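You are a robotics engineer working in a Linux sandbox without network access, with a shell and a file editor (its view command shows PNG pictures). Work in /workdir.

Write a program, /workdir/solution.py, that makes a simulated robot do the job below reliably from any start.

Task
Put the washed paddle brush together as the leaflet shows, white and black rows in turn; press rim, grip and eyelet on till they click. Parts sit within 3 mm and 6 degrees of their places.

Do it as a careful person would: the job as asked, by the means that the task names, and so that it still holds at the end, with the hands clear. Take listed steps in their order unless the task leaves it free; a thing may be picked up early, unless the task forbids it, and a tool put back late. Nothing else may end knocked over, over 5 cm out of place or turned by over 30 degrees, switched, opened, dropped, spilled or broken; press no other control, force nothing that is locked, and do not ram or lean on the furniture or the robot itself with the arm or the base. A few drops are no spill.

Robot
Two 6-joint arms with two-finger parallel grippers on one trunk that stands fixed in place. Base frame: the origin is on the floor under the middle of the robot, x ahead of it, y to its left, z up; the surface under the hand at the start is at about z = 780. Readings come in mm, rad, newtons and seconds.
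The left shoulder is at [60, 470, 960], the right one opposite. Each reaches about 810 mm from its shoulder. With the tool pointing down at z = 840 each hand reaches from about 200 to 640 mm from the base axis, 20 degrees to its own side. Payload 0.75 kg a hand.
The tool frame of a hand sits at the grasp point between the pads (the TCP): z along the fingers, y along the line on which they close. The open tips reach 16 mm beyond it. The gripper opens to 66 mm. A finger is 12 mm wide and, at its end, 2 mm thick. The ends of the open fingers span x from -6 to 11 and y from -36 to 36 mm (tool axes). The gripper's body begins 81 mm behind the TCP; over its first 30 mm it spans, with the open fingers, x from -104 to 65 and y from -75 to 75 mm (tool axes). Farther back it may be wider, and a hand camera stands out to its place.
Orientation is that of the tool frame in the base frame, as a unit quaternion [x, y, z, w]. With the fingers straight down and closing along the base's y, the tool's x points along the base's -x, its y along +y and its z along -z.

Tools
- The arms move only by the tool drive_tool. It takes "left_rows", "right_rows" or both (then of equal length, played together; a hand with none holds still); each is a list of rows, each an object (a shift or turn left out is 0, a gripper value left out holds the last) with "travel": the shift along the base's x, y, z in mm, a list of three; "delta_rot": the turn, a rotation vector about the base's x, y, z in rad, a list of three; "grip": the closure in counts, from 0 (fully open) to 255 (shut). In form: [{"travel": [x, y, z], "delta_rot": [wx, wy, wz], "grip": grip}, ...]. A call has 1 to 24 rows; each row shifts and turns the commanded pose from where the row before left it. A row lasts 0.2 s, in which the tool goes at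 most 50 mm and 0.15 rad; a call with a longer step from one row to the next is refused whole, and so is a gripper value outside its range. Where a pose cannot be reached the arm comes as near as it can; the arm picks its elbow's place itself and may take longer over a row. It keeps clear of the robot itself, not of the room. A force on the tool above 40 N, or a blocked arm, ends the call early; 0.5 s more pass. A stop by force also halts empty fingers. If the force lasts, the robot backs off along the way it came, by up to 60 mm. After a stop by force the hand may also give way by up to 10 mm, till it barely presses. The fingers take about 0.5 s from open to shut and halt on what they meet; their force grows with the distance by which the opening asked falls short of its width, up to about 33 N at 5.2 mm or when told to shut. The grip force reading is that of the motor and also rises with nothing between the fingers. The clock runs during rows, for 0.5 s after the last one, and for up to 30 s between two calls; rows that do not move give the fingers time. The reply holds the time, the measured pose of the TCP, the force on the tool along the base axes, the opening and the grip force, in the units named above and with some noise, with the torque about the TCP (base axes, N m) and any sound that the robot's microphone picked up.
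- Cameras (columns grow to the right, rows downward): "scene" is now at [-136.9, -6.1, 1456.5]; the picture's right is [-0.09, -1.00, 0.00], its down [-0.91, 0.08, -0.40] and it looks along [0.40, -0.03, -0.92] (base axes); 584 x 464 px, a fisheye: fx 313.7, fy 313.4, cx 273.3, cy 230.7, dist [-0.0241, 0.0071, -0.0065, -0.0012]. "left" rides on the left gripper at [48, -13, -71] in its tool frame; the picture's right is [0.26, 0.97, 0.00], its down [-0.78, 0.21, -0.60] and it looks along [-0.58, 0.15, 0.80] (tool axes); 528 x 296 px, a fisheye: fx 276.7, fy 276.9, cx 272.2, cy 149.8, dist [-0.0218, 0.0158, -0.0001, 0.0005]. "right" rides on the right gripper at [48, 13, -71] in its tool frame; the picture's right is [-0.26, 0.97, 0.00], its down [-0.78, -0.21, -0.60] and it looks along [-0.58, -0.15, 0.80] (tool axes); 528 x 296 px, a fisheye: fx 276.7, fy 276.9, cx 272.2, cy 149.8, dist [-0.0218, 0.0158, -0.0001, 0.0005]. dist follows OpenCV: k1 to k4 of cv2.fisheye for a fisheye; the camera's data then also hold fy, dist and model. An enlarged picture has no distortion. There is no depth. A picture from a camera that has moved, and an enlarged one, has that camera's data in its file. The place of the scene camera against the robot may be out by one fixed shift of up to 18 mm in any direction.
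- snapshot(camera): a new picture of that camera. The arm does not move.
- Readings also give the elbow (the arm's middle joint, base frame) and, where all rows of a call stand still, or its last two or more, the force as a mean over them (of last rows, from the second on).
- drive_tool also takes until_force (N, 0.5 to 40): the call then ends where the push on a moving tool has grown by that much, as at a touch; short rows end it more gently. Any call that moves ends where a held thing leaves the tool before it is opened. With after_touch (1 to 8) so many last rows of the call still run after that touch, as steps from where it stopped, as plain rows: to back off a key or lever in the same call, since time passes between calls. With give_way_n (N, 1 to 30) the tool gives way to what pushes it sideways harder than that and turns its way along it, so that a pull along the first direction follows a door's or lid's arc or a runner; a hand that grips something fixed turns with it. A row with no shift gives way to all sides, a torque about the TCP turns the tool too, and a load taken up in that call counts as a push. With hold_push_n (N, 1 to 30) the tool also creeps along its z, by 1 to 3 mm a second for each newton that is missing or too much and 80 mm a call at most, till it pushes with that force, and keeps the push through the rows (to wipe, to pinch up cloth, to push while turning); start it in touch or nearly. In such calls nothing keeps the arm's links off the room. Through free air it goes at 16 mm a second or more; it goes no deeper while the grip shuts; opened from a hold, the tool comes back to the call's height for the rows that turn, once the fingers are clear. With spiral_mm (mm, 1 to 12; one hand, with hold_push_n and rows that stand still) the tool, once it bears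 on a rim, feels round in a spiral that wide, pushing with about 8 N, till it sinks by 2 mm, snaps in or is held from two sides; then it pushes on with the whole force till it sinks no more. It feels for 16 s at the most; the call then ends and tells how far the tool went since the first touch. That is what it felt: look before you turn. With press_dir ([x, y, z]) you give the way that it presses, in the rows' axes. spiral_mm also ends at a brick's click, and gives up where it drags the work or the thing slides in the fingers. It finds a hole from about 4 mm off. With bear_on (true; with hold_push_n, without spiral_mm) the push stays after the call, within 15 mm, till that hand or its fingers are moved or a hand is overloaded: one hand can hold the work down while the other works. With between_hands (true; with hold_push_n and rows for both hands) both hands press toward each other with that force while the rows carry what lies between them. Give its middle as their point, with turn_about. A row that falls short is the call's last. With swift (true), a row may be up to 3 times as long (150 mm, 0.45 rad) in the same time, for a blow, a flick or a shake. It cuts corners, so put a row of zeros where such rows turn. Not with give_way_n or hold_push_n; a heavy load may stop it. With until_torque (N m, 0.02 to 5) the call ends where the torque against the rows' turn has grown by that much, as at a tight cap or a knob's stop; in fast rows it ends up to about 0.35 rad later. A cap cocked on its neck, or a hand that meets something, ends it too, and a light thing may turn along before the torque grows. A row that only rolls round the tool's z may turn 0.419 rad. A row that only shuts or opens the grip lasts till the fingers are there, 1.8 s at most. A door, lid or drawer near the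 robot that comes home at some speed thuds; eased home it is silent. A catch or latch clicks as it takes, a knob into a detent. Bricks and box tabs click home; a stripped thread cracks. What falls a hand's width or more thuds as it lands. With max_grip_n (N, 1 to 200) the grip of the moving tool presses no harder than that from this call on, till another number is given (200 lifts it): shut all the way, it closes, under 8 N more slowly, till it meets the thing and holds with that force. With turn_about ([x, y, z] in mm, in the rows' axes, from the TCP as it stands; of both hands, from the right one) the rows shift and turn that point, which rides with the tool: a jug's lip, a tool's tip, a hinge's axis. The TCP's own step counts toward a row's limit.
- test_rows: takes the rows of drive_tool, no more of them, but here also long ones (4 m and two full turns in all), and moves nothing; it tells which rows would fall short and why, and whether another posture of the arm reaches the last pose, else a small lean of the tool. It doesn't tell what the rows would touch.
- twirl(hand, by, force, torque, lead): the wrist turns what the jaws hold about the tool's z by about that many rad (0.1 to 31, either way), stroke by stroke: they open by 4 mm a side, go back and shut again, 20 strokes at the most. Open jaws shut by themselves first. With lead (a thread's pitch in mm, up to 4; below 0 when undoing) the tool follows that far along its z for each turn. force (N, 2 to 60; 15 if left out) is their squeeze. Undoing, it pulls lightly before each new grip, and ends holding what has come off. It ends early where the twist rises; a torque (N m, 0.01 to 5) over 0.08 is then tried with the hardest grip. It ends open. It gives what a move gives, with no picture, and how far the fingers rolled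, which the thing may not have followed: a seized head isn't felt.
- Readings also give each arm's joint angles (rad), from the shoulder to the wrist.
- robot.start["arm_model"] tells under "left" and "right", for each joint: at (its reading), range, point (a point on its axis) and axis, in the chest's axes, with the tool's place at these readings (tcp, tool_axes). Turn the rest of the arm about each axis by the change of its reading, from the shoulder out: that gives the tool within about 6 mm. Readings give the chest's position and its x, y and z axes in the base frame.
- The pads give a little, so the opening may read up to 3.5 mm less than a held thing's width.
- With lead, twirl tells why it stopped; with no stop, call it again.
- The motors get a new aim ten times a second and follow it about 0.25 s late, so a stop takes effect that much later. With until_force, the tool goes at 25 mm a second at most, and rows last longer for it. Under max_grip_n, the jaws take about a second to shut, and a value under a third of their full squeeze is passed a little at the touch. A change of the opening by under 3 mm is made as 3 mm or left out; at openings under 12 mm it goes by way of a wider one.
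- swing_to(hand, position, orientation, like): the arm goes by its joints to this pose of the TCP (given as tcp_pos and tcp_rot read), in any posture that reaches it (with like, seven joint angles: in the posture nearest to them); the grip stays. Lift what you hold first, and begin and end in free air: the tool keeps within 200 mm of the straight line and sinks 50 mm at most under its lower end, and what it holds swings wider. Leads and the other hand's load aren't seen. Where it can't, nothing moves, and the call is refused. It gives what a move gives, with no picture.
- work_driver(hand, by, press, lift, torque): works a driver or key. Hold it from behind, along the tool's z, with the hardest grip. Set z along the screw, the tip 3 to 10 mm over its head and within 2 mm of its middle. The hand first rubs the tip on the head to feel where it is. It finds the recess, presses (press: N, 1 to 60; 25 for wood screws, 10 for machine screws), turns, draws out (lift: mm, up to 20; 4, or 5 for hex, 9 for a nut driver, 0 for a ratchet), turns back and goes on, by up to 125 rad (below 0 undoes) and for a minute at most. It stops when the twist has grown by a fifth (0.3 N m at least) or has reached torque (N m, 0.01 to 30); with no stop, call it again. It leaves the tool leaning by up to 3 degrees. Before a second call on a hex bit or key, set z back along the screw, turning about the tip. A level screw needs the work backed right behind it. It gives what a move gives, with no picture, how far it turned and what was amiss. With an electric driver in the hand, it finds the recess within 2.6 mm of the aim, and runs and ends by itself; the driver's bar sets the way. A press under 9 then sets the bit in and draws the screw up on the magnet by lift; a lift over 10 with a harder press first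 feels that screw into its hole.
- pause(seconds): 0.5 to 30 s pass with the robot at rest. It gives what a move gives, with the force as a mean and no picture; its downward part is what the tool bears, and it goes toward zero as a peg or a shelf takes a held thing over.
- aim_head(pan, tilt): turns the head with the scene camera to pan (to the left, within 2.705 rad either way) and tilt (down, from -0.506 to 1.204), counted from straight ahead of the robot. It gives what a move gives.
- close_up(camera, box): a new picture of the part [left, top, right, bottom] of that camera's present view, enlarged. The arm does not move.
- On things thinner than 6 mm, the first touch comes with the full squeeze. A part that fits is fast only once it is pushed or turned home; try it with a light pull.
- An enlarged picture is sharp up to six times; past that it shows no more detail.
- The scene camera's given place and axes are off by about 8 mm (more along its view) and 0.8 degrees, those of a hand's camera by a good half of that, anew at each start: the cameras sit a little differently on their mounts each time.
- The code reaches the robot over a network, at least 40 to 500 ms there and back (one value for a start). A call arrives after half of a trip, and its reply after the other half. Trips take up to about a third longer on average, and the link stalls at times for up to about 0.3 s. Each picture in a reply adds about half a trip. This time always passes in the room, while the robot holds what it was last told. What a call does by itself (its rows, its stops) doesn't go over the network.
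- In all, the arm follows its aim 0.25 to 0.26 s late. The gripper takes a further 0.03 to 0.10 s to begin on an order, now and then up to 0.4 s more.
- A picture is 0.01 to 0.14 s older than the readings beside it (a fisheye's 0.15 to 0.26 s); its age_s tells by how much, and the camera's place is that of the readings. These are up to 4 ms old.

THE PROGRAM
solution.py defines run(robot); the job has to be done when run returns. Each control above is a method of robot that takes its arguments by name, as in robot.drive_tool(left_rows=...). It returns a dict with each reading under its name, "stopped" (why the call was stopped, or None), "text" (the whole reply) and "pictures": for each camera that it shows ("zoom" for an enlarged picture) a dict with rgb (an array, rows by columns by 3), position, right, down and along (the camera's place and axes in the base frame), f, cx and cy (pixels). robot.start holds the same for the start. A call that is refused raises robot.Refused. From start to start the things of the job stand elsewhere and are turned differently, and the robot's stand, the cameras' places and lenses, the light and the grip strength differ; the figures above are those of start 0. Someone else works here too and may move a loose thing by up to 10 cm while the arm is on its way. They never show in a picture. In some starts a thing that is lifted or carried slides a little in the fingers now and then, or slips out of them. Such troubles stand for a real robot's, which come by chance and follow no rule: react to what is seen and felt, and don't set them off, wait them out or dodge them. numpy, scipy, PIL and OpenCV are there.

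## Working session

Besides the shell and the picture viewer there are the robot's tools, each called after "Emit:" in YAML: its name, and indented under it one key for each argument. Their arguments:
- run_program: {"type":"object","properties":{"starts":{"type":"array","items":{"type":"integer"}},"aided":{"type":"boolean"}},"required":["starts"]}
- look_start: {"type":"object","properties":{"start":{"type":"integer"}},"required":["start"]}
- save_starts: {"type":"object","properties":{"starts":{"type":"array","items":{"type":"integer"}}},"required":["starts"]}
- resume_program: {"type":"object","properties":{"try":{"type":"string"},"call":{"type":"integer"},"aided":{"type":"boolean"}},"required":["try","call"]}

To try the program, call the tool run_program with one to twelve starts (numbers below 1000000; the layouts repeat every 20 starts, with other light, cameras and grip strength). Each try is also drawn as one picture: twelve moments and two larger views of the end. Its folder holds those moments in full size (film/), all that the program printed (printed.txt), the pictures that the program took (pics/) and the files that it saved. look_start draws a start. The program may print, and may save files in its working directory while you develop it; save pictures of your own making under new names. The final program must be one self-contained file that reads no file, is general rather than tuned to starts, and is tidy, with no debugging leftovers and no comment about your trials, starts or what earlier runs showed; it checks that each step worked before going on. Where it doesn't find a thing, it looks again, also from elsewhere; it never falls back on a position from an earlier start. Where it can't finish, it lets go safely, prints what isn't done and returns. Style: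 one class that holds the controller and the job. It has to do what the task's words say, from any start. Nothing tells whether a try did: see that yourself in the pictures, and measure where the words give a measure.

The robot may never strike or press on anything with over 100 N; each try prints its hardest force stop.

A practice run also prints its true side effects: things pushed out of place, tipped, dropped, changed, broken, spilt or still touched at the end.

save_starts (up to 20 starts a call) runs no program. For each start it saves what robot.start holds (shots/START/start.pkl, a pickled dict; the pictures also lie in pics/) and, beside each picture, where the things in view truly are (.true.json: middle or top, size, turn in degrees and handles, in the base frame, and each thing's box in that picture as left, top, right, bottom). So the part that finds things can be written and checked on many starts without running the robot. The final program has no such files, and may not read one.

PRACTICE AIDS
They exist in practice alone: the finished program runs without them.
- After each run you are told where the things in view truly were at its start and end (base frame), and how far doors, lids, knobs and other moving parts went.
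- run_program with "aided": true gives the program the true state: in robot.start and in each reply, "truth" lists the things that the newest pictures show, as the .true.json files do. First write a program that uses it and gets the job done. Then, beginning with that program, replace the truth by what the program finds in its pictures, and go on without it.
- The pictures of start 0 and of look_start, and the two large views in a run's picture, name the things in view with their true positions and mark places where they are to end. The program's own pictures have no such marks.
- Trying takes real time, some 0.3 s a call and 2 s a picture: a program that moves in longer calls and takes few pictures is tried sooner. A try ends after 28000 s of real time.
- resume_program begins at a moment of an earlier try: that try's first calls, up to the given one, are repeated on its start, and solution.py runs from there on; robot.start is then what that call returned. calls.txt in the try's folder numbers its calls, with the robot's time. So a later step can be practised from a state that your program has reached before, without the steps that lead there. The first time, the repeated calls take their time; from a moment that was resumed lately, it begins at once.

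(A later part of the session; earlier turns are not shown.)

```bash
cd /workdir; cat src/a_geom.py src/b_shapes.py
```

```text
from itertools import product
from types import SimpleNamespace

import cv2
import numpy as np
from scipy.optimize import least_squares
from scipy.spatial.transform import Rotation

inv = np.linalg.inv
norm = np.linalg.norm
RANDOM = np.random.default_rng(0)
TABLE = 780.0
TIP = np.array([3.9, 0.0, 16.0])  # the middle of the fingers' ends in the tool's frame


# ---------------------------------------------------------------- frames

def frame(x=0.0, y=0.0, z=0.0, yaw=0.0, pitch=0.0, roll=0.0):
    """A 4 x 4 pose from a place in mm and angles in degrees."""
    pose = np.eye(4)
    pose[:3, :3] = Rotation.from_euler("ZYX", [yaw, pitch, roll], degrees=True).as_matrix()
    pose[:3, 3] = x, y, z
    return pose


def compose(place, axes):
    pose = np.eye(4)
    pose[:3, :3], pose[:3, 3] = axes, place
    return pose


def apply(pose, points):
    return np.asarray(points, float) @ pose[:3, :3].T + pose[:3, 3]


def turn(vector):
    return Rotation.from_rotvec(vector).as_matrix()


def rotvec(axes):
    return Rotation.from_matrix(axes[:3, :3]).as_rotvec()


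def nudge(pose, step):
    """The pose shifted and turned in its own axes."""
    return pose @ compose(step[:3], turn(step[3:]))


def offset(pose, other):
    """The step that nudges pose onto other."""
    between = inv(pose) @ other
    return np.r_[between[:3, 3], rotvec(between)]


def raised(pose, height):
    return frame(z=height) @ pose


def levelled(pose, height=TABLE):
    return frame(pose[0, 3], pose[1, 3], height, yaw_of(pose))


def yaw_of(pose):
    return np.degrees(np.arctan2(pose[1, 0], pose[0, 0]))


def tilt_of(pose):
    return np.degrees(np.arccos(np.clip(pose[2, 2], -1, 1)))


def wrap(angle, period=360.0):
    return (angle + period / 2) % period - period / 2


def unit(vectors):
    return vectors / np.maximum(norm(vectors, axis=-1, keepdims=True), 1e-9)


# ---------------------------------------------------------------- edges and solids
# An edge sample is a row of point and tangent. A solid is six planes, negative inside.

def line(start, end, step=2.5):
    start, end = np.array(start, float), np.array(end, float)
    count = max(2, round(norm(end - start) / step))
    along = (np.arange(count)[:, None] + 0.5) / count
    return np.hstack([start + along * (end - start), np.tile(unit(end - start), (count, 1))])


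def arc(x, y, z, radius, start=0, end=360, count=24):
    angle = np.radians(start + (end - start) * (np.arange(count) + 0.5) / count)
    cos, sin = np.cos(angle), np.sin(angle)
    return np.stack([x + radius * cos, y + radius * sin, z + 0 * cos, -sin, cos, 0 * cos], 1)


def outline(x, z, a, b, radius=0.0, counts=(20, 12, 2)):
    """A rounded rectangle of half sizes a and b about (x, 0, z), counter-clockwise."""
    parts = []
    for k, (sx, sy) in enumerate([(1, 1), (-1, 1), (-1, -1), (1, -1)]):
        if k % 2:
            ends = (x + sx * a, sy * (b - radius), z), (x + sx * a, -sy * (b - radius), z)
        else:
            ends = (x + sx * (a - radius), sy * b, z), (x - sx * (a - radius), sy * b, z)
        parts.append(line(*ends, norm(np.subtract(*ends)) / counts[k % 2]))
        if radius:
            parts.append(arc(x + sx * (a - radius), sy * (b - radius), z, radius, 90 * k, 90 * k + 90, counts[2]))
    return np.vstack(parts)


def tagged(edges, hollow=False, brink=False, border=False):
    """Adds two marks: the edge is the top of a wall, and the part's colour ends at it."""
    return np.c_[edges * np.repeat([1, -1 if hollow else 1], 3), np.tile([brink, border], (len(edges), 1))]


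def box(x0, x1, y0, y1, z0, z1):
    return np.array([[-1, 0, 0, x0], [1, 0, 0, -x1], [0, -1, 0, y0],
                     [0, 1, 0, -y1], [0, 0, -1, z0], [0, 0, 1, -z1]], float)


def walls(x, a, b, inner_a, inner_b, z0, z1, corner=0.0):
    """Four solids round a rectangular hollow."""
    return [box(x - a + corner, x + a - corner, inner_b, b, z0, z1),
            box(x - a + corner, x + a - corner, -b, -inner_b, z0, z1),
            box(x + inner_a, x + a, -b + corner, b - corner, z0, z1),
            box(x - a, x - inner_a, -b + corner, b - corner, z0, z1)]


def grid(xs, ys, z):
    return np.array([(x, y, z) for x in xs for y in ys], float)


def moved(pose, solids, grow=0.0):
    planes = np.asarray(solids) @ inv(pose)
    planes[..., 3] -= grow
    return planes


def hidden(points, eye, solids):
    """Which points have a solid between them and the eye."""
    if not len(solids):
        return np.zeros(len(points), bool)
    near = solids[..., :3] @ points.T + solids[..., 3:]
    far = (solids[..., :3] @ eye + solids[..., 3])[..., None]
    cut = near / np.where(near == far, 1e-9, near - far)
    enter = np.where((near > 0) & (far <= 0), cut, 0).max(1)
    leave = np.where((near <= 0) & (far > 0), cut, 1).min(1)
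    return ((enter < leave) & ~((near > 0) & (far > 0)).any(1)).any(0)


# ---------------------------------------------------------------- the parts (mm)

GROOVE_X, HOLE_X = -107.1, -160.0
SLOTS, RACK_SLOTS = 13.0 * np.arange(-3, 4), 27.0 * np.arange(-3, 4)


def finger_shape(gap):
    """Both fingers in the tool's frame, from their tips up."""
    edges, solids = [], []
    for side in (1, -1):
        def corner(front, outer, up):
            return (8.9 + 0.178 * up if front else -1 - 0.37 * up,
                    side * (gap / 2 + (1.56 + 0.449 * up if outer else 0.098 * up - 0.14)), 16 - up)

        edges += [line(corner(*kind, 1), corner(*kind, 30), 1.6) for kind in ((1, 1), (1, 0), (0, 0))]
        edges += [line(corner(1, 0, 0), corner(1, 1, 0), 0.6), line(corner(1, 0, 0), corner(0, 0, 0), 1)]
        planes = np.array([[1, 0, 0.178, -11.75], [-1, 0, 0.37, -6.92], [0, side, 0.449, -gap / 2 - 8.74],
                           [0, -side, -0.098, gap / 2 + 1.43], [0, 0, 1, -16], [0, 0, -1, -70]])
        solids.append(planes / norm(planes[:, :3], axis=1, keepdims=True))
    return make_shape([tagged(np.vstack(edges))], solids, (0, 0, 0, 0), "dark")


def make_shape(edges, solids, size, colour, inside=(), around=(), rests=(), period=180, opaque=None):
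    """A part with its foot on z = 0, which looks the same after a turn by period.

    size: from x, to x, half width, height. inside, around: where its colour shows, and where it has ended.
    rests: the other ways in which it can lie on a table.
    opaque: the solids that hide its own edges, where these are finer than the room that it takes.
    """
    corners = np.array([(x, y, z) for x in size[:2] for y in (-size[2], size[2]) for z in (0, size[3])], float)
    return SimpleNamespace(
        edges=np.vstack(edges), solids=np.array(solids), corners=corners, height=size[3], colour=colour,
        rests=[np.eye(4), *rests], period=period, opaque=np.array(opaque or solids),
        inside=np.vstack([points[:, :3] for points in inside]) if inside else None,
        around=np.vstack([points[:, :3] for points in around]) if around else None)


def body_shape():
    """The origin lies under the middle of the tray, and the handle points along -x."""
    def beside_neck(edges):
        return edges[(edges[:, 0] > -50) | (np.abs(edges[:, 1]) > 19)]

    def handle(z, grow=0.0):
        xs, widths = (-160, -148, -135, -100, -68), np.array([13.35, 13.75, 14.1, 12.75, 11.0]) + grow
        parts = [arc(-159.8, 0, z, widths[0], 90, 270, 16)]
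        for k in range(4):
            parts += [line((xs[k + 1], widths[k + 1], z), (xs[k], widths[k], z), 3.5),
                      line((xs[k], -widths[k], z), (xs[k + 1], -widths[k + 1], z), 3.5)]
        return np.vstack(parts)

    edges = [tagged(beside_neck(outline(0, 6.9, 52, 28.95, 9.4, (30, 14, 3))), brink=True, border=True),
             tagged(beside_neck(outline(0, 0.5, 52, 29, 9.4, (8, 4, 1)))),
             tagged(outline(0, 6.9, 48.5, 26, 6, (24, 14, 2)), hollow=True, brink=True),
             tagged(outline(GROOVE_X, 11, 33.2, 7.85, 4.8, (24, 5, 3)), hollow=True, brink=True),
             tagged(arc(HOLE_X, 0, 11, 6.2, count=30), hollow=True, border=True),
             tagged(handle(9.8), brink=True, border=True), tagged(handle(1.6)[::2])]
    solids = (walls(0, 51.7, 28.7, 48.5, 26, 0, 6.8, 3) + walls(GROOVE_X, 46, 11.3, 33.2, 7.85, 0, 10.4)
              + [box(-49, 49, -26, 26, 0, 4), box(-170, -53, -9, 9, 0, 9), box(-163, -90, -12.5, 12.5, 1, 7)])
    return make_shape(edges, solids, (-173, 52, 29, 11), "purple",
                      [outline(0, 7, 50.3, 27.3, 8), handle(11, -2.5)],
                      [beside_neck(outline(0, 7, 54.5, 31.5, 11)), handle(10, 2.5)], period=360)


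def cushion_shape():
    edges = [tagged(outline(0, 9.9, 48, 25.5, 5.5, (30, 14, 2)), brink=True, border=True),
             tagged(outline(0, 0.2, 47.7, 25.3, 5.5, (14, 8, 1)), border=True)]
    solids = [box(-45.7, 45.7, 23.1, 25.2, 0, 9.8), box(-45.7, 45.7, -25.2, -23.1, 0, 9.8),
              box(-47.6, 47.6, -22, 22, 0, 3.5), box(-47.6, -42.2, -23, 23, 0, 9.8)]
    for x in SLOTS:
        edges.append(tagged(outline(x, 9.9, 3.15, 23.1, 0, (3, 10, 0)), hollow=True, brink=True))
        solids.append(box(x + 3.2, min(x + 9.8, 47.6), -23, 23, 0, 9.8))
    return make_shape(edges, solids, (-48, 48, 25.5, 10), "red",
                      [outline(0, 10, 46, 24, 3), grid(SLOTS[1:] - 6.5, (-15, 0, 15), 10)],
                      [outline(0, z, 50.5, 28, 5) for z in (0, 10)])


def rim_shape():
    edges = [tagged(outline(0, 9.4, 51.75, 28.8, 9.4, (30, 14, 3)), brink=True, border=True),
             tagged(outline(0, 0, 51.8, 28.9, 9.4, (12, 6, 2))),
             tagged(outline(0, 10, 44.25, 19.35, 4.1, (30, 14, 2)), hollow=True, border=True)]
    solids = walls(0, 51.3, 28.4, 48.5, 26, 0, 9.1, 3) + walls(0, 50, 27, 44.7, 19.6, 8, 9.7, 3)
    return make_shape(edges, solids, (-52, 52, 29, 10), "purple",
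                      [outline(0, 10, 50, 27, 8), outline(0, 10, 46.5, 21.5, 5)],
                      [outline(0, 10, 54.5, 31.5, 11), outline(0, 10, 42, 17, 3)])


def grip_shape():
    edges = [tagged(outline(0, 10.9, 32.9, 7.4, 4.9, (30, 5, 4)), brink=True, border=True),
             tagged(outline(0, 0.3, 32.8, 7.1, 4.9, (20, 4, 3)), border=True)]
    solids = [box(-30, 30, -7.1, 7.1, 0.5, 10.6), box(-32.5, 32.5, -4, 4, 0.5, 10.6)]
    return make_shape(edges, solids, (-33, 33, 7.5, 12), "dark",
                      [outline(0, z, 31.5, 6, 3, (14, 3, 1)) for z in (2, 10)],
                      [outline(0, z, 35.5, 10, 6, (20, 5, 2)) for z in (0, 11)])


def eyelet_shape():
    """A flanged tube. Its flanks are where they show to an eye on the x axis."""
    circles = [(15.5, 7.95), (14.6, 8.75), (10, 8.75), (1.2, 5.98), (15.5, 4.53), (14.9, 3.9)]
    edges = [tagged(arc(0, 0, z, radius), brink=z == 14.6) for z, radius in circles]
    edges += [tagged(line((0, side * radius, low), (0, side * radius, high), 1))
              for side in (-1, 1) for radius, low, high in ((8.75, 10.3, 14.3), (5.98, 1.6, 9.6))]
    solids = ([box(4, 8.4, -2.2, 2.2, 10, 14.6) @ frame(yaw=yaw) for yaw in range(0, 360, 30)]
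              + [box(-5.4, 5.4, -2.2, 2.2, 0, 10) @ frame(yaw=yaw) for yaw in range(0, 180, 45)])
    return make_shape(edges, solids, (-8.75, 8.75, 8.75, 15.5), "ivory",
                      [arc(0, 0, z, radius, count=16) for z, radius in ((14.5, 7.3), (11, 7.8), (6, 5), (1.2, 4.8))],
                      [arc(0, 0, z, radius) for z, radius in ((17.3, 7), (15, 10.7), (10, 10.7), (4, 8), (-1.7, 6))],
                      rests=[frame(-7, 0, 5.4, pitch=73), frame(0, 0, 15.5, pitch=180)], period=0)


def board_shape():
    edges = [tagged(outline(0, 8, 117.5, 75, 0, (40, 26, 0)), brink=True, border=True),
             tagged(outline(0, 0, 117.5, 75, 0, (20, 13, 0)), border=True)]
    return make_shape(edges, [box(-117.2, 117.2, -74.7, 74.7, 0, 7.7)], (-117.5, 117.5, 75, 8), "wood",
                      [outline(0, 8, 113, 71), outline(0, 8, 80, 62)], [outline(0, z, 122, 79.5) for z in (0, 8)])


def rack_shape():
    edges = [tagged(outline(0, 15.8, 94.9, 27.9, 2, (40, 14, 1)), brink=True, border=True),
             tagged(outline(0, 8.3, 94.9, 27.9, 2, (20, 6, 1)), border=True)]
    edges += [tagged(outline(x, 16, 3.5, 23.45, 0, (3, 10, 0)), hollow=True, border=True) for x in RACK_SLOTS]
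    return make_shape(edges, [box(-94.4, 94.4, -27.6, 27.6, 0, 15)], (-103, 103, 38, 34), "teal",
                      [outline(0, 16, 93, 26, 0, (40, 10, 0)),
                       grid(np.r_[RACK_SLOTS - 6, RACK_SLOTS + 6], (-20, -7, 7, 20), 16)],
                      [outline(0, z, 98, 31, 0, (40, 10, 0)) for z in (10, 16)]
                      + [grid(RACK_SLOTS, range(-21, 22, 3), 16.5)])


def row_shape(white):
    """A strip along x with nine ball-tipped pins or eight tufts."""
    edges = [tagged(outline(0, 6, 22.3, 2.5, 0, (30, 8, 0)), brink=True),
             tagged(outline(0, 0, 22.3, 2.5, 0, (24, 6, 0)))]
    strip, pins = box(-22.3, 22.3, -2.5, 2.5, 0, 6), []
    for x in np.arange(-16, 17, 4) if white else np.arange(-15.75, 16, 4.5):
        edges += [tagged(line((x + side * 0.75, 0, 11), (x + side * (0.75 if white else 1.1), 0, 19), 4))
                  for side in (-1, 1)]
        edges.append(tagged(arc(x, 0, 22, 1.1, count=6) if white else line((x - 1, 0, 20.3), (x + 1, 0, 20.3))))
        pins.append(box(x - 0.7, x + 0.7, -0.7, 0.7, 6, 20))
    return make_shape(edges, [strip, box(-17, 17, -1, 1, 6, 21)], (-22.3, 22.3, 2.5, 23 if white else 21),
                      "light" if white else "dark", [grid(range(-20, 21, 2), (-1.5, 1.5), 5.5)],
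                      rests=[frame(0, 16, 2.5, roll=90)], opaque=[strip, *pins])


def facing(shape, eye):
    """A shape's edges for an eye in its frame: those of a round one turn with the eye."""
    if shape.period:
        return shape.edges
    axes = turn([0, 0, np.arctan2(eye[1], eye[0])]).T
    return np.c_[shape.edges[:, :3] @ axes, shape.edges[:, 3:6] @ axes, shape.edges[:, 6:]]


def squashed(shape, scale):
    """The shape made narrower, as rubber is between the fingers."""
    return SimpleNamespace(**{**vars(shape), "edges": shape.edges * [1, scale, 1, 1, 1, 1, 1, 1],
                              "opaque": shape.opaque / [1, scale, 1, 1]})


def joined(brush, shape, seat, outlined):
    """The brush's shape with one more part in its seat. Only a part that fits snugly lends its edges."""
    edges = [brush.edges]
    if outlined:
        edges.append(np.c_[apply(seat, shape.edges[:, :3]), shape.edges[:, 3:6] @ seat[:3, :3].T,
                           shape.edges[:, 6], np.zeros(len(shape.edges))])
    edges, solids = np.vstack(edges), np.vstack([brush.solids, moved(seat, shape.solids)])
    return SimpleNamespace(**{**vars(brush), "edges": edges, "solids": solids, "opaque": solids,
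                              "colour": "purple or red"})
```

```bash
cd /workdir; cat src/c_see.py src/d_arm.py
```

```text
# ---------------------------------------------------------------- pictures

def camera_pose(picture):
    axes = np.stack([picture["right"], picture["down"], picture["along"]], 1)
    return compose(picture["position"], Rotation.from_matrix(axes).as_matrix())


def fisheye_pixels(lens, points):
    """Where points given in the camera's axes fall in its plain picture."""
    radius = np.maximum(norm(points[:, :2], axis=1), 1e-9)
    angle = np.arctan2(radius, points[:, 2])
    bent = angle * np.polyval([*lens["dist"][::-1], 1], angle ** 2)
    return [lens["cx"], lens["cy"]] + points[:, :2] * (bent / radius)[:, None] * [lens["f"], lens["fy"]]


def in_picture(lens, points, border):
    where = fisheye_pixels(lens, points)
    return ((where > border) & (where < np.array(lens["rgb"].shape[1::-1]) - border)).all(1)


def greys(rgb):
    """The colour casts of some of a picture's bright and nearly neutral places, which are mostly the table."""
    log = np.log(cv2.resize(rgb.astype(np.float32), (24, 18), interpolation=cv2.INTER_AREA).reshape(-1, 3) + 10)
    return (log - log[:, 1:2])[(np.ptp(log, axis=1) < 0.22) & (log.min(1) > np.percentile(log.max(1), 90) - 0.4)]


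def make_view(picture, cast):
    """An enlarged picture, evenly exposed, freed of its colour cast and smoothed, with its camera's data."""
    rgb = (picture["rgb"] * np.exp(-cast)).astype(np.float32)
    rgb *= 200 / max(np.percentile(rgb.max(2), 90), 20)
    return SimpleNamespace(
        rgb=picture["rgb"], f=picture["f"], centre=np.array([picture["cx"], picture["cy"]]),
        pose=camera_pose(picture), smooth=cv2.GaussianBlur(rgb, (0, 0), 0.8) + 25, size=np.array(rgb.shape[1::-1]))


def colour_score(smooth, colour):
    """From -1 to 1: how well the pixels match one of the parts' colours."""
    if " or " in colour:
        return np.maximum(*(colour_score(smooth, one) for one in colour.split(" or ")))
    log = np.log(smooth)
    red, green, blue = np.moveaxis(log, -1, 0)
    if colour == "purple":
        score = np.minimum(blue - green - 0.16, 2 * (red - green - 0.04)) / 0.06
    elif colour == "red":
        score = (red - green - 0.35) / 0.12
    elif colour == "teal":
        score = (green - red - 0.17) / 0.08
    elif colour == "wood":
        score = np.minimum(red - blue - 0.25, 0.33 - red + green) / 0.08
    elif colour == "ivory":
        score = np.minimum(np.minimum(red - blue - 0.025, 0.15 - np.ptp(log, axis=-1)) / 0.04, (blue - 4.7) / 0.2)
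    elif colour == "light":
        score = np.minimum((log.min(-1) - 4.7) / 0.25, (0.17 - np.ptp(log, axis=-1)) / 0.06)
    else:
        score = np.minimum((4.6 - log.max(-1)) / 0.2, (0.2 - np.ptp(log, axis=-1)) / 0.06)
    return np.clip(score, -1, 1)


def pixels(view, points):
    """Where points given in the camera's axes fall in the picture."""
    return view.centre + view.f * points[..., :2] / np.maximum(points[..., 2:], 1)


def sample(image, where, border=cv2.BORDER_REPLICATE):
    return cv2.remap(image, where.astype(np.float32), None, cv2.INTER_LINEAR, borderMode=border)


def best_step(score, spread):
    """Cross-entropy search for the step with the highest score."""
    best, root = np.zeros((1, len(spread))), np.diag(spread)
    for count in (1200, 600, 400, 400, 400, 400, 400, 400):
        centres = best[RANDOM.integers(len(best), size=count)]
        steps = np.vstack([best, centres + RANDOM.standard_normal((count, len(spread))) @ root.T])
        best = steps[np.argsort(-score(steps))[:30]]
        root = np.linalg.cholesky(0.5 * np.cov(best.T) + 0.05 * root @ root.T)
    return best[0]


def surroundings(shape, eye):
    """The points round a shape at which an eye in its frame does not see it."""
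    behind = shape.around + (0 if shape.period else 30) * unit(shape.around - eye)
    return shape.around[~hidden(behind, eye, moved(np.eye(4), shape.solids, 1.0))]


def fit_colour(view, shape, pose, spread, screens):
    """A rough pose in the camera's axes: the part's colour inside its outline, and not around it."""
    score = colour_score(view.smooth[::2, ::2], shape.colour)
    rows, columns = np.mgrid[:score.shape[0]:3, :score.shape[1]:3]
    rays = np.c_[(2 * np.c_[columns.ravel(), rows.ravel()] - view.centre) / view.f, np.ones(rows.size)]
    covered = hidden(rays * pose[2, 3] * 1.2, np.zeros(3), screens).reshape(rows.shape)
    score[cv2.resize(covered.astype(np.uint8), score.shape[::-1]) > 0] = 0
    score = cv2.GaussianBlur(score, (0, 0), view.f / pose[2, 3] * 0.4)
    prior = pose
    for scale in (1.0, 0.3):
        around = surroundings(shape, inv(pose)[:3, 3])
        points = np.vstack([shape.inside, around])
        weights = np.r_[np.full(len(shape.inside), 1 / len(shape.inside)), np.full(len(around), -1 / len(around))]
        base = offset(prior, pose)

        def value(steps):
            local = points @ turn(steps[:, 3:]).transpose(0, 2, 1) + steps[:, None, :3]
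            seen = sample(score, pixels(view, apply(pose, local)) / 2, cv2.BORDER_CONSTANT)
            return seen @ weights - 0.006 * (((steps + base) / spread) ** 2).sum(1)

        step = best_step(value, spread * scale)
        pose = nudge(pose, step)
    return pose


def edge_profiles(view, shape, pose, screens, reach, stride):
    """For the edge samples in sight: edge strength across them, and their shift for a step of the pose."""
    eye = inv(pose)[:3, 3]
    points, tangents = np.hsplit(facing(shape, eye)[:, :6], 2)
    seen = apply(pose, points)
    where = pixels(view, seen)
    keep = ((where > 4) & (where < view.size - 5)).all(1) & ~hidden(seen, np.zeros(3), screens)
    keep &= ~hidden(points, eye, moved(np.eye(4), shape.opaque, -0.1))
    if keep.sum() < 8:
        return None
    points, seen, where = points[keep], seen[keep], where[keep]
    along = unit(pixels(view, seen + 0.1 * tangents[keep] @ pose[:3, :3].T) - where)
    across = along[:, ::-1] * [1, -1]
    shifts = np.arange(-reach - 2, reach + 3) * stride
    spots = where[:, None] + across[:, None] * shifts[:, None]
    levels = sum(sample(view.smooth, spots + k * along[:, None]) for k in (-3, -1.5, 0, 1.5, 3)) / 5

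    def change(values):
        return values[:, 4:] - values[:, :-4] if stride <= 0.5 else values[:, 3:-1] - values[:, 1:-3]

    colour = colour_score(levels, shape.colour)
    strength = norm(change(levels) / levels.mean(1, keepdims=True), axis=2)
    if shape.colour == "ivory":
        strength += 0.12 * np.abs(change(colour))
    slope = view.f / seen[:, 2:] * np.c_[across, -(across * seen[:, :2]).sum(1) / seen[:, 2]] @ pose[:3, :3]
    outward = np.cross(tangents[keep], [0, 0, 1])
    brink, border = shape.edges[keep, 6:].T
    sign = border * np.sign((slope * outward).sum(1))
    weight = np.minimum(3 / (norm(where[:, None] - where, axis=2) < 1.2 * view.f / norm(eye)).sum(1), 1)
    return SimpleNamespace(
        where=where, strength=strength, fading=np.maximum((colour[:, :-4] - colour[:, 4:]) * sign[:, None], 0) / 2,
        weight=weight / weight.sum(), trust=weight * (1 - 0.7 * brink * (((eye - points) * outward).sum(1) > 0)),
        jacobian=np.c_[slope, np.cross(points, slope)])


def nearest_edges(profile, stride, width):
    """For each sample the shift in pixels to the likeliest edge, and that edge's weight."""
    strength = profile.strength
    left, middle, right = strength[:, :-2], strength[:, 1:-1], strength[:, 2:]
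    shifts = (np.arange(middle.shape[1]) - middle.shape[1] // 2) * stride
    weight = middle ** 2 / (middle ** 2 + 0.06 ** 2) * ((middle >= left) & (middle >= right))
    pick = np.argmax(weight * middle ** 0.3 * np.exp(-0.5 * (shifts / width) ** 2), 1)
    a, b, c, weight = (values[np.arange(len(pick)), pick] for values in (left, middle, right, weight))
    return shifts[pick] + np.clip(0.5 * (a - c) / np.minimum(a - 2 * b + c, -1e-6), -0.5, 0.5) * stride, weight


def fit_edges(view, shape, pose, prior, spread, screens, doubt):
    """Lays the shape's edges on the picture's, from a pose that is right to within doubt (mm)."""
    per_mm = view.f / norm(pose[:3, 3])
    extent = np.abs(shape.edges[:, :3]).max()
    while doubt * per_mm > 2.0:
        stride = max(1.0, doubt * per_mm / 6)
        reach = int(3 * doubt * per_mm / stride) + 2
        profile = edge_profiles(view, shape, pose, screens, reach, stride)
        if profile is None:
            break
        table = profile.strength / (profile.strength + 0.12) + 1.5 * profile.fading
        table = cv2.GaussianBlur(table, (0, 1), doubt * per_mm / stride / 7) - table.mean(1, keepdims=True)
        base, rows = offset(prior, pose), np.arange(len(table))

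        def value(steps):
            column = np.rint(steps @ profile.jacobian.T / stride + reach).astype(int).clip(0, 2 * reach)
            return table[rows, column] @ profile.weight - 0.002 * (((steps + base) / spread) ** 2).sum(1)

        step = best_step(value, np.minimum(spread, doubt * np.r_[1, 1, 1.5, np.full(3, 1.5 / extent)]))
        pose = nudge(pose, step)
        doubt /= 2.5
    match = count = 0
    for width in (3.0, 2.5, 2.0, 1.5, 1.2, 1.0):
        profile = edge_profiles(view, shape, pose, screens, 14, 0.5)
        if profile is None:
            break
        shift, weight = nearest_edges(profile, 0.5, width)
        base, step = offset(prior, pose), np.zeros(6)
        for _ in range(4):
            rest = shift - profile.jacobian @ step
            weighted = profile.jacobian.T * (0.4 * weight * profile.trust / (1 + (rest / (0.6 * width)) ** 2) ** 2)
            step = np.linalg.solve(weighted @ profile.jacobian + np.diag(spread ** -2.0),
                                   weighted @ shift - base / spread ** 2)
        pose = nudge(pose, step)
        match, count = np.average(weight * np.exp(-0.5 * (rest / 1.2) ** 2), weights=profile.trust), len(rest)
    return SimpleNamespace(pose=pose, match=match, share=count / len(shape.edges))


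def locate(view, shape, prior, spread, screens):
    """The best fit of a shape near a prior pose, both in the camera's axes."""
    doubt = spread[:2].max()
    fits = []
    for attempt in range(4):
        if doubt < 2.5 or shape.around is None:
            start, rest = prior, doubt * (1 + attempt / 2)
        else:
            start, rest = fit_colour(view, shape, prior, spread, screens), 1.2 + 0.4 * attempt
        fits.append(fit_edges(view, shape, start, prior, spread, screens, rest))
        fits.sort(key=lambda fit: -fit.match)
        if attempt and fits[1].match > fits[0].match - 0.03:
            break
    return fits[0]


def tint(view, shape, pose, screens, colour=None):
    """From -1 to 1: how well a colour, by default its own, shows on a shape."""
    points = apply(pose, shape.inside)
    where = pixels(view, points)
    seen = ((where > 1) & (where < view.size - 2)).all(1) & ~hidden(points, np.zeros(3), screens)
    return colour_score(sample(view.smooth, where[None]), colour or shape.colour)[0, seen].sum() / max(seen.sum(), 1)


def top_view(view, image, centre, reach, step, screens=()):
    """The picture laid onto a level square, its rows along x and its columns along y, and which part it covers."""
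    steps = np.arange(-reach, reach + step / 2, step)
    points = apply(inv(view.pose), np.stack(np.broadcast_arrays(steps[:, None], steps, 0.0), 2) + centre)
    where, coarse = pixels(view, points), points[::3, ::3]
    covered = hidden(coarse.reshape(-1, 3), np.zeros(3), screens).reshape(coarse.shape[:2])
    seen = ((where > 1) & (where < view.size - 2)).all(2) & (cv2.resize(covered.astype("f4"), where.shape[:2]) == 0)
    blur = 0.4 * step * view.f / norm(centre - view.pose[:3, 3])
    return sample(cv2.GaussianBlur(image, (0, 0), blur), where), seen


def edge_field(image, step):
    """The strength of edges from 0 to 1, times the cosine and the sine of twice their direction."""
    dx, dy = np.gradient(np.log(image), step, axis=(0, 1))
    energy = (dx * dx + dy * dy).sum(2, keepdims=True)
    return np.stack([(dx * dx - dy * dy).sum(2), (2 * dx * dy).sum(2)], 2) / (energy + 0.06 ** 2)


def stencil(shape, pose, sight, half, step):
    """How a shape at the origin shows in a top view's edge field and colour score, when seen along sight."""
    def flat(points):
        return (points - points[:, 2:] * sight / sight[2])[:, :2] / step

    def stamp(points, values, channel):
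        rows, columns = (np.rint(flat(apply(pose, points))).astype(int) + half).clip(0, 2 * half).T
        np.add.at(image, (rows, columns, channel), values / len(points))

    image = np.zeros((2 * half + 1, 2 * half + 1, 3), np.float32)
    eye = apply(inv(pose), -sight)
    edges = facing(shape, eye)
    edges = edges[~hidden(edges[:, :3], eye, moved(np.eye(4), shape.opaque, -0.1))]
    tx, ty = unit(flat(edges[:, 3:6] @ pose[:3, :3].T)).T
    stamp(edges[:, :3], ty * ty - tx * tx, 0)
    stamp(edges[:, :3], -2 * tx * ty, 1)
    stamp(shape.inside, 0.15 if shape.around is None else 0.5, 2)
    if shape.around is not None:
        stamp(surroundings(shape, eye), -0.5, 2)
    return image


def candidates(view, shape, centre, reach, screens, count=3):
    """Scores and poses in the base frame at which a shape may lie on the level of a point, within reach of it."""
    middle = shape.corners.mean(0)
    radius = norm(shape.corners - middle, axis=1).max()
    step = np.clip(radius / 28, 0.7, 2.5)
    half, lift = int((radius + 12) / step), np.array([0, 0, 6.0])
    image, seen = top_view(view, view.smooth, centre + lift, (half + round(reach / step)) * step, step, screens)
    field = np.dstack([edge_field(image, step), colour_score(image, shape.colour) + 1]) * seen[..., None]
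    field = cv2.GaussianBlur(field.astype("f4"), (0, 0), 0.8)
    poses = []
    for rest in shape.rests:
        period = 360 if abs(rest[2, 2]) < 0.9 else shape.period
        yaws = np.arange(0, period, np.degrees(3 * step / radius)) if period else [0]
        poses += [frame(yaw=yaw) @ frame(*-apply(rest, middle)[:2]) @ rest for yaw in yaws]
    best, which, found = -1, 0, []
    for index, pose in enumerate(poses):
        template = stencil(shape, frame(*-lift) @ pose, centre - view.pose[:3, 3], half, step)
        score = cv2.matchTemplate(field, template, cv2.TM_CCORR)
        best, which = np.maximum(best, score), np.where(score > best, index, which)
    for _ in range(count):
        row, column = np.unravel_index(best.argmax(), best.shape)
        shift = (np.array([row, column]) - len(best) // 2) * step
        found.append((best[row, column], frame(*centre + np.r_[shift, 0]) @ poses[which[row, column]]))
        cv2.circle(best, (int(column), int(row)), int(10 / step), -1, -1)
    return found


def like(shape, pose, other):
    """Of the poses that look like this one, the nearest to another."""
    if not shape.period and abs(pose[2, 2]) < 0.9:
        return pose
    options = [pose @ frame(yaw=yaw) for yaw in range(0, 360, shape.period or 5)]
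    return max(options, key=lambda option: np.sum(option[:3, :3] * other[:3, :3]))


def meeting(eyes, points):
    """Where two lines of sight come closest, and how far apart they pass there."""
    rays = unit(np.subtract(points, eyes))
    lengths = np.linalg.lstsq(np.c_[rays[0], -rays[1]], eyes[1] - eyes[0], rcond=None)[0]
    nearest = eyes + lengths[:, None] * rays
    return nearest.mean(0), norm(nearest[0] - nearest[1])


AREA, AREA_SIZE = np.array([140.0, -600.0]), (700, 1140)
LEAFLET_WIDTH, LEAFLET_SLOPE = 420.0, 0.4


def mosaic(views):
    """Joins enlarged pictures from one place into one that looks straight down on the whole area."""
    pose, scale = compose(views[0].pose[:3, 3], [[0, 1, 0], [1, 0, 0], [0, 0, -1]]), 1.5
    points = np.stack(np.broadcast_arrays(AREA[0] + np.arange(0, AREA_SIZE[0], 1 / scale)[:, None],
                                          AREA[1] + np.arange(0, AREA_SIZE[1], 1 / scale), TABLE), 2)
    total, weights = 0, 1e-6
    for view in views:
        where = pixels(view, apply(inv(view.pose), points))
        weight = np.minimum(where, view.size - 1 - where).min(2, keepdims=True).clip(0, 40) ** 2
        total, weights = total + weight * sample(view.rgb.astype("f4"), where), weights + weight
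    cy, cx = (pose[:2, 3] - AREA) * scale
    picture = {"rgb": total / weights, "f": scale * (pose[2, 3] - TABLE), "cx": cx, "cy": cy,
               "position": pose[:3, 3], "right": pose[:3, 0], "down": pose[:3, 1], "along": pose[:3, 2]}
    return make_view(picture, np.median(greys(picture["rgb"]), 0))


def bare_table(view):
    """A map of the area in cells of 1 mm: the table is the largest patch in it that has no sharp edge."""
    image = cv2.GaussianBlur(cv2.resize(view.smooth, AREA_SIZE[::-1], interpolation=cv2.INTER_AREA), (0, 0), 0.8)
    plain = cv2.erode((np.hypot(*np.gradient(np.log(image), axis=(0, 1))).max(2) < 0.02).astype(np.uint8), None)
    labels = cv2.connectedComponents(plain, connectivity=4)[1]
    table = labels == np.bincount(labels[100:500, 300:][plain[100:500, 300:] > 0]).argmax()
    return cv2.morphologyEx(table.astype(np.uint8), cv2.MORPH_CLOSE, np.ones((7, 7)))


def leaflet_pose(bare):
    """The middle of the leaflet's foot, which is the longest straight stretch of the bare table's far end."""
    far = AREA_SIZE[0] - bare[::-1].argmax(0)
    ys = np.flatnonzero(far < AREA_SIZE[0] - 3)
    lines = [ys[np.abs(far[ys] - far[y] - slope * (ys - y)) < 3] for y in ys[::10] for slope in np.arange(-35, 36) / 100]
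    foot = max(lines, key=len, default=[])
    if len(foot) < 160:
        return frame(x=AREA[0] + AREA_SIZE[0])
    (slope, start), left = np.polyfit(foot, far[foot], 1), foot[np.abs(foot - np.median(foot)) < 260].max()
    end = frame(*AREA + [start + slope * left, left], TABLE, -np.degrees(np.arctan(slope)))
    return end @ frame(y=4 - LEAFLET_WIDTH / 2)


# ---------------------------------------------------------------- arm geometry

JOINTS = [0, 1, 3, 4, 5, 6]
STIFFNESS = np.array([270, 270, 270, 55, 55, 55]) * 1e3

# The joints stick and slip, so each is brought to rest from one side after a short run-up (rad).
APPROACH = np.array([1, 1, 1, -1, -1, 1])
RUN_UP = np.array([6, 8, 9, 15, 18, 14]) * 1e-3
SCATTER = np.array([1.5, 2.5, 3.0, 2.2, 2.5, 3.0]) * 1e-3


def make_arm(start, name):
    """An arm's links, its camera, and what is learnt about it while it works."""
    model, chest = start["arm_model"][name], start["chest position"]
    points = np.array(model["point"])[JOINTS] + chest
    upper, mirror = points[2] - points[1], -np.sign(model["axis"][0][2])
    mount = inv(read_pose(start, name)) @ camera_pose(start["pictures"][name])
    return SimpleNamespace(
        name=name, shoulder=points[1], limits=np.array(model["range"])[JOINTS],
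        signs=np.array([mirror, 1, 1, mirror, 1, mirror]),
        upper=norm(upper), crank=np.arccos(upper[2] / norm(upper)) - model["at"][1],
        fore=norm(points[4] - points[2]), hand=norm(np.add(model["tcp"], chest) - points[4]),
        lens=start["pictures"][name], given_mount=mount, mount=mount,
        aim=None, lead=np.zeros(6), bias=np.zeros(6), parked=False,
        calibrated=False, held=None, index=None, in_hand=None, anchor=None, width=None, held_match=None, origin=None)


def read_pose(reply, name):
    return compose(reply[name + "_tcp_pos"], Rotation.from_quat(reply[name + "_tcp_rot"]).as_matrix())


def spin(axis, angle):
    cos, sin, i, j = np.cos(angle), np.sin(angle), (axis + 1) % 3, (axis + 2) % 3
    axes = np.eye(3)
    axes[i, i], axes[i, j], axes[j, i], axes[j, j] = cos, -sin, sin, cos
    return axes


def chain(arm, q):
    """The tool's pose, and a point on each joint's axis with that axis."""
    plane = spin(2, -q[0])
    fore = plane @ spin(1, q[1] + q[2] - np.pi / 2)
    bent = fore @ spin(0, -q[3]) @ spin(1, q[4])
    elbow = arm.shoulder + arm.upper * (plane @ spin(1, q[1] + arm.crank))[:, 2]
    wrist = elbow + arm.fore * fore[:, 0]
    pose = compose(wrist + arm.hand * bent[:, 0], bent @ spin(0, -q[5]) @ spin(1, np.pi / 2))
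    return (pose, np.array([arm.shoulder, arm.shoulder, elbow, wrist, wrist, wrist]),
            np.array([[0, 0, -1], plane[:, 1], plane[:, 1], -fore[:, 0], bent[:, 1], -bent[:, 0]]))


def forward(arm, q):
    return chain(arm, q)[0]


def jacobian(arm, q, point):
    """How a point that rides with the tool shifts and turns with each joint."""
    _, origins, axes = chain(arm, q)
    return np.hstack([np.cross(axes, point - origins), axes]).T


def postures(arm, poses):
    """For any array of poses the elbow-up joint angles, the arm's stretch, and whether it is clear of its limits."""
    tool_x, tool_y, tool_z, place = np.moveaxis(poses[..., :3, :], (-1, -2), (0, 1))
    x, y, z = (place[k] - arm.hand * tool_z[k] - arm.shoulder[k] for k in range(3))
    stretch = np.sqrt(x * x + y * y + z * z)
    span = stretch.clip(170, arm.upper + arm.fore - 5)
    lean, swivel = np.arctan2(np.hypot(x, y), z), np.arctan2(y, x)
    upper = lean - np.arccos((span ** 2 + arm.upper ** 2 - arm.fore ** 2) / (2 * span * arm.upper))
    fore = lean + np.arccos((span ** 2 + arm.fore ** 2 - arm.upper ** 2) / (2 * span * arm.fore))
    cos, sin = np.cos(swivel), np.sin(swivel)

    def along(axis):
        return np.sin(fore) * (cos * axis[0] + sin * axis[1]) + np.cos(fore) * axis[2]

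    below = np.cos(fore) * (cos * tool_z[0] + sin * tool_z[1]) - np.sin(fore) * tool_z[2]
    q = np.stack([-swivel, upper - arm.crank, fore - upper + arm.crank,
                  np.arctan2(sin * tool_z[0] - cos * tool_z[1], below), np.arccos(along(tool_z).clip(-1, 1)),
                  np.arctan2(-along(tool_y), -along(tool_x))], -1)
    free = ((q > arm.limits[:, 0] + 0.03) & (q < arm.limits[:, 1] - 0.03)).all(-1)
    return q, stretch, free & (span == stretch) & (q[..., 4] > 0.2) & (np.abs(q[..., 3]) < 1.5)


def inverse(arm, pose):
    q, _, free = postures(arm, pose)
    return q if free else None


def strain(arm, poses):
    """The cost of working at poses: it grows towards the arm's limits, and is infinite close to them."""
    q, stretch, free = postures(arm, poses)
    margin = np.minimum(q - arm.limits[:, 0], arm.limits[:, 1] - q).min(-1)
    cost = (np.maximum(stretch - 500, 0) / 55) ** 3 * 0.6 + 8 * np.maximum(0.35 - margin, 0)
    return np.where(free & (stretch < 592) & (margin > 0.12), cost, np.inf)


def pose_error(pose, goal):
    """Shift and turn from pose to goal, in the base's axes."""
    return np.r_[goal[:3, 3] - pose[:3, 3], rotvec(goal[:3, :3] @ pose[:3, :3].T)]


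def command(arm, q, heading):
    """What to ask of the joints so that they get to q against their friction, or stay there for heading 0."""
    origins = chain(arm, q)[1]
    load = np.hypot(*(origins[3] - origins[0])[:2]) / 400
    sag = np.array([0, -1.5 - 14.5 * load, -6.5, 0, -1, 0])
    friction = np.array([3.5, 4.5 + 9.2 * load, 7, 4, 5, 3.5])
    return q + (sag + heading * friction) * 1e-3


def straight_path(arm, start, end, stride, dodge):
    """Joint angles that take the tool along a line, turning it about the vertical the way that the wrist can.

    For the poses on the way, dodge tells how far they have to keep back.
    """
    first, last = forward(arm, start), forward(arm, end)
    between, shift = last[:3, :3] @ first[:3, :3].T, last[:3, 3] - first[:3, 3]
    yaw = end[5] - start[5] - end[0] + start[0]
    yaw += wrap(np.arctan2(between[1, 0] - between[0, 1], between[0, 0] + between[1, 1]) - yaw, 2 * np.pi)
    swing = rotvec(spin(2, -yaw) @ between)
    count = int(np.ceil(max(norm(shift) / stride, np.hypot(norm(swing), yaw) / 0.135, 1e-6)))
    shares = np.r_[0, np.arange(0.5, count) / count, 1] if count > 1 else np.arange(2.0)
    poses = np.array([compose(first[:3, 3] + share * shift, spin(2, share * yaw) @ turn(share * swing) @ first[:3, :3])
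                      for share in shares])
    back = dodge(poses)
    poses[:, 0, 3] -= (back - max(back[0], back[-1], 0)).clip(min=0)
    even = start + shares[:, None] * (end - start)
    path = even + wrap(postures(arm, poses)[0] - even, 2 * np.pi)
    return np.vstack([path[1:-1].clip(*(arm.limits + [0.03, -0.03]).T), end])


def joint_step(slopes, error):
    """The step of those joints that are likeliest to make an error small, given in units of its tolerance."""
    options = []
    for pattern in range(1, 64):
        used = (pattern >> np.arange(6)) & 1
        part = slopes * used
        step = np.linalg.solve(part.T @ part + 200 * np.eye(6), part.T @ error)
        options.append((norm(error - part @ step) ** 2 + 0.5 * norm(part * SCATTER) ** 2, step, used > 0))
    return min(options, key=lambda option: option[0])[1:]


def tool_at(arm, q, place, bias):
    """The tool's pose from the readings of the joints and of its place, which is the finer one."""
    pose = forward(arm, q + bias)
    pose[:3, 3] += place - forward(arm, q)[:3, 3]
    return pose


def fit_arm(arm, mount, sightings, guess):
    """The joints' bias and the camera's mount by which sightings of one level thing agree, and that thing's pose.

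    A sighting holds the readings of the joints and of the tool's place, and the thing's pose in the camera's axes.
    """
    spread = np.array([0.006, 0.008, 0.008, 0.06, 0.05, 0.06, 0.3, 0.3, 0.8, 0.01, 0.01, 0.01,
                       100, 100, 1, 0.003, 0.003, 1])

    def unpack(values):
        bias, camera, thing = np.split(values * spread, 3)
        return bias, nudge(frame(*TIP), camera) @ frame(*-TIP) @ mount, nudge(guess, thing)

    def misfits(values):
        bias, camera, thing = unpack(values)
        return np.array([offset(thing, tool_at(arm, q, place, bias) @ camera @ pose) for q, place, pose in sightings]
                        ) / [0.5, 0.5, 0.6, 0.006, 0.006, 0.003]

    values, weights = np.zeros(18), 1
    for width in (12, 6, 4, 4):
        values = least_squares(lambda x: np.r_[(misfits(x) * weights).ravel(), x], values, ftol=1e-3).x
        errors = norm(misfits(values), axis=1, keepdims=True)
        weights = 1 / (1 + (errors / max(width, np.median(errors))) ** 2)
    return *unpack(values), errors
```

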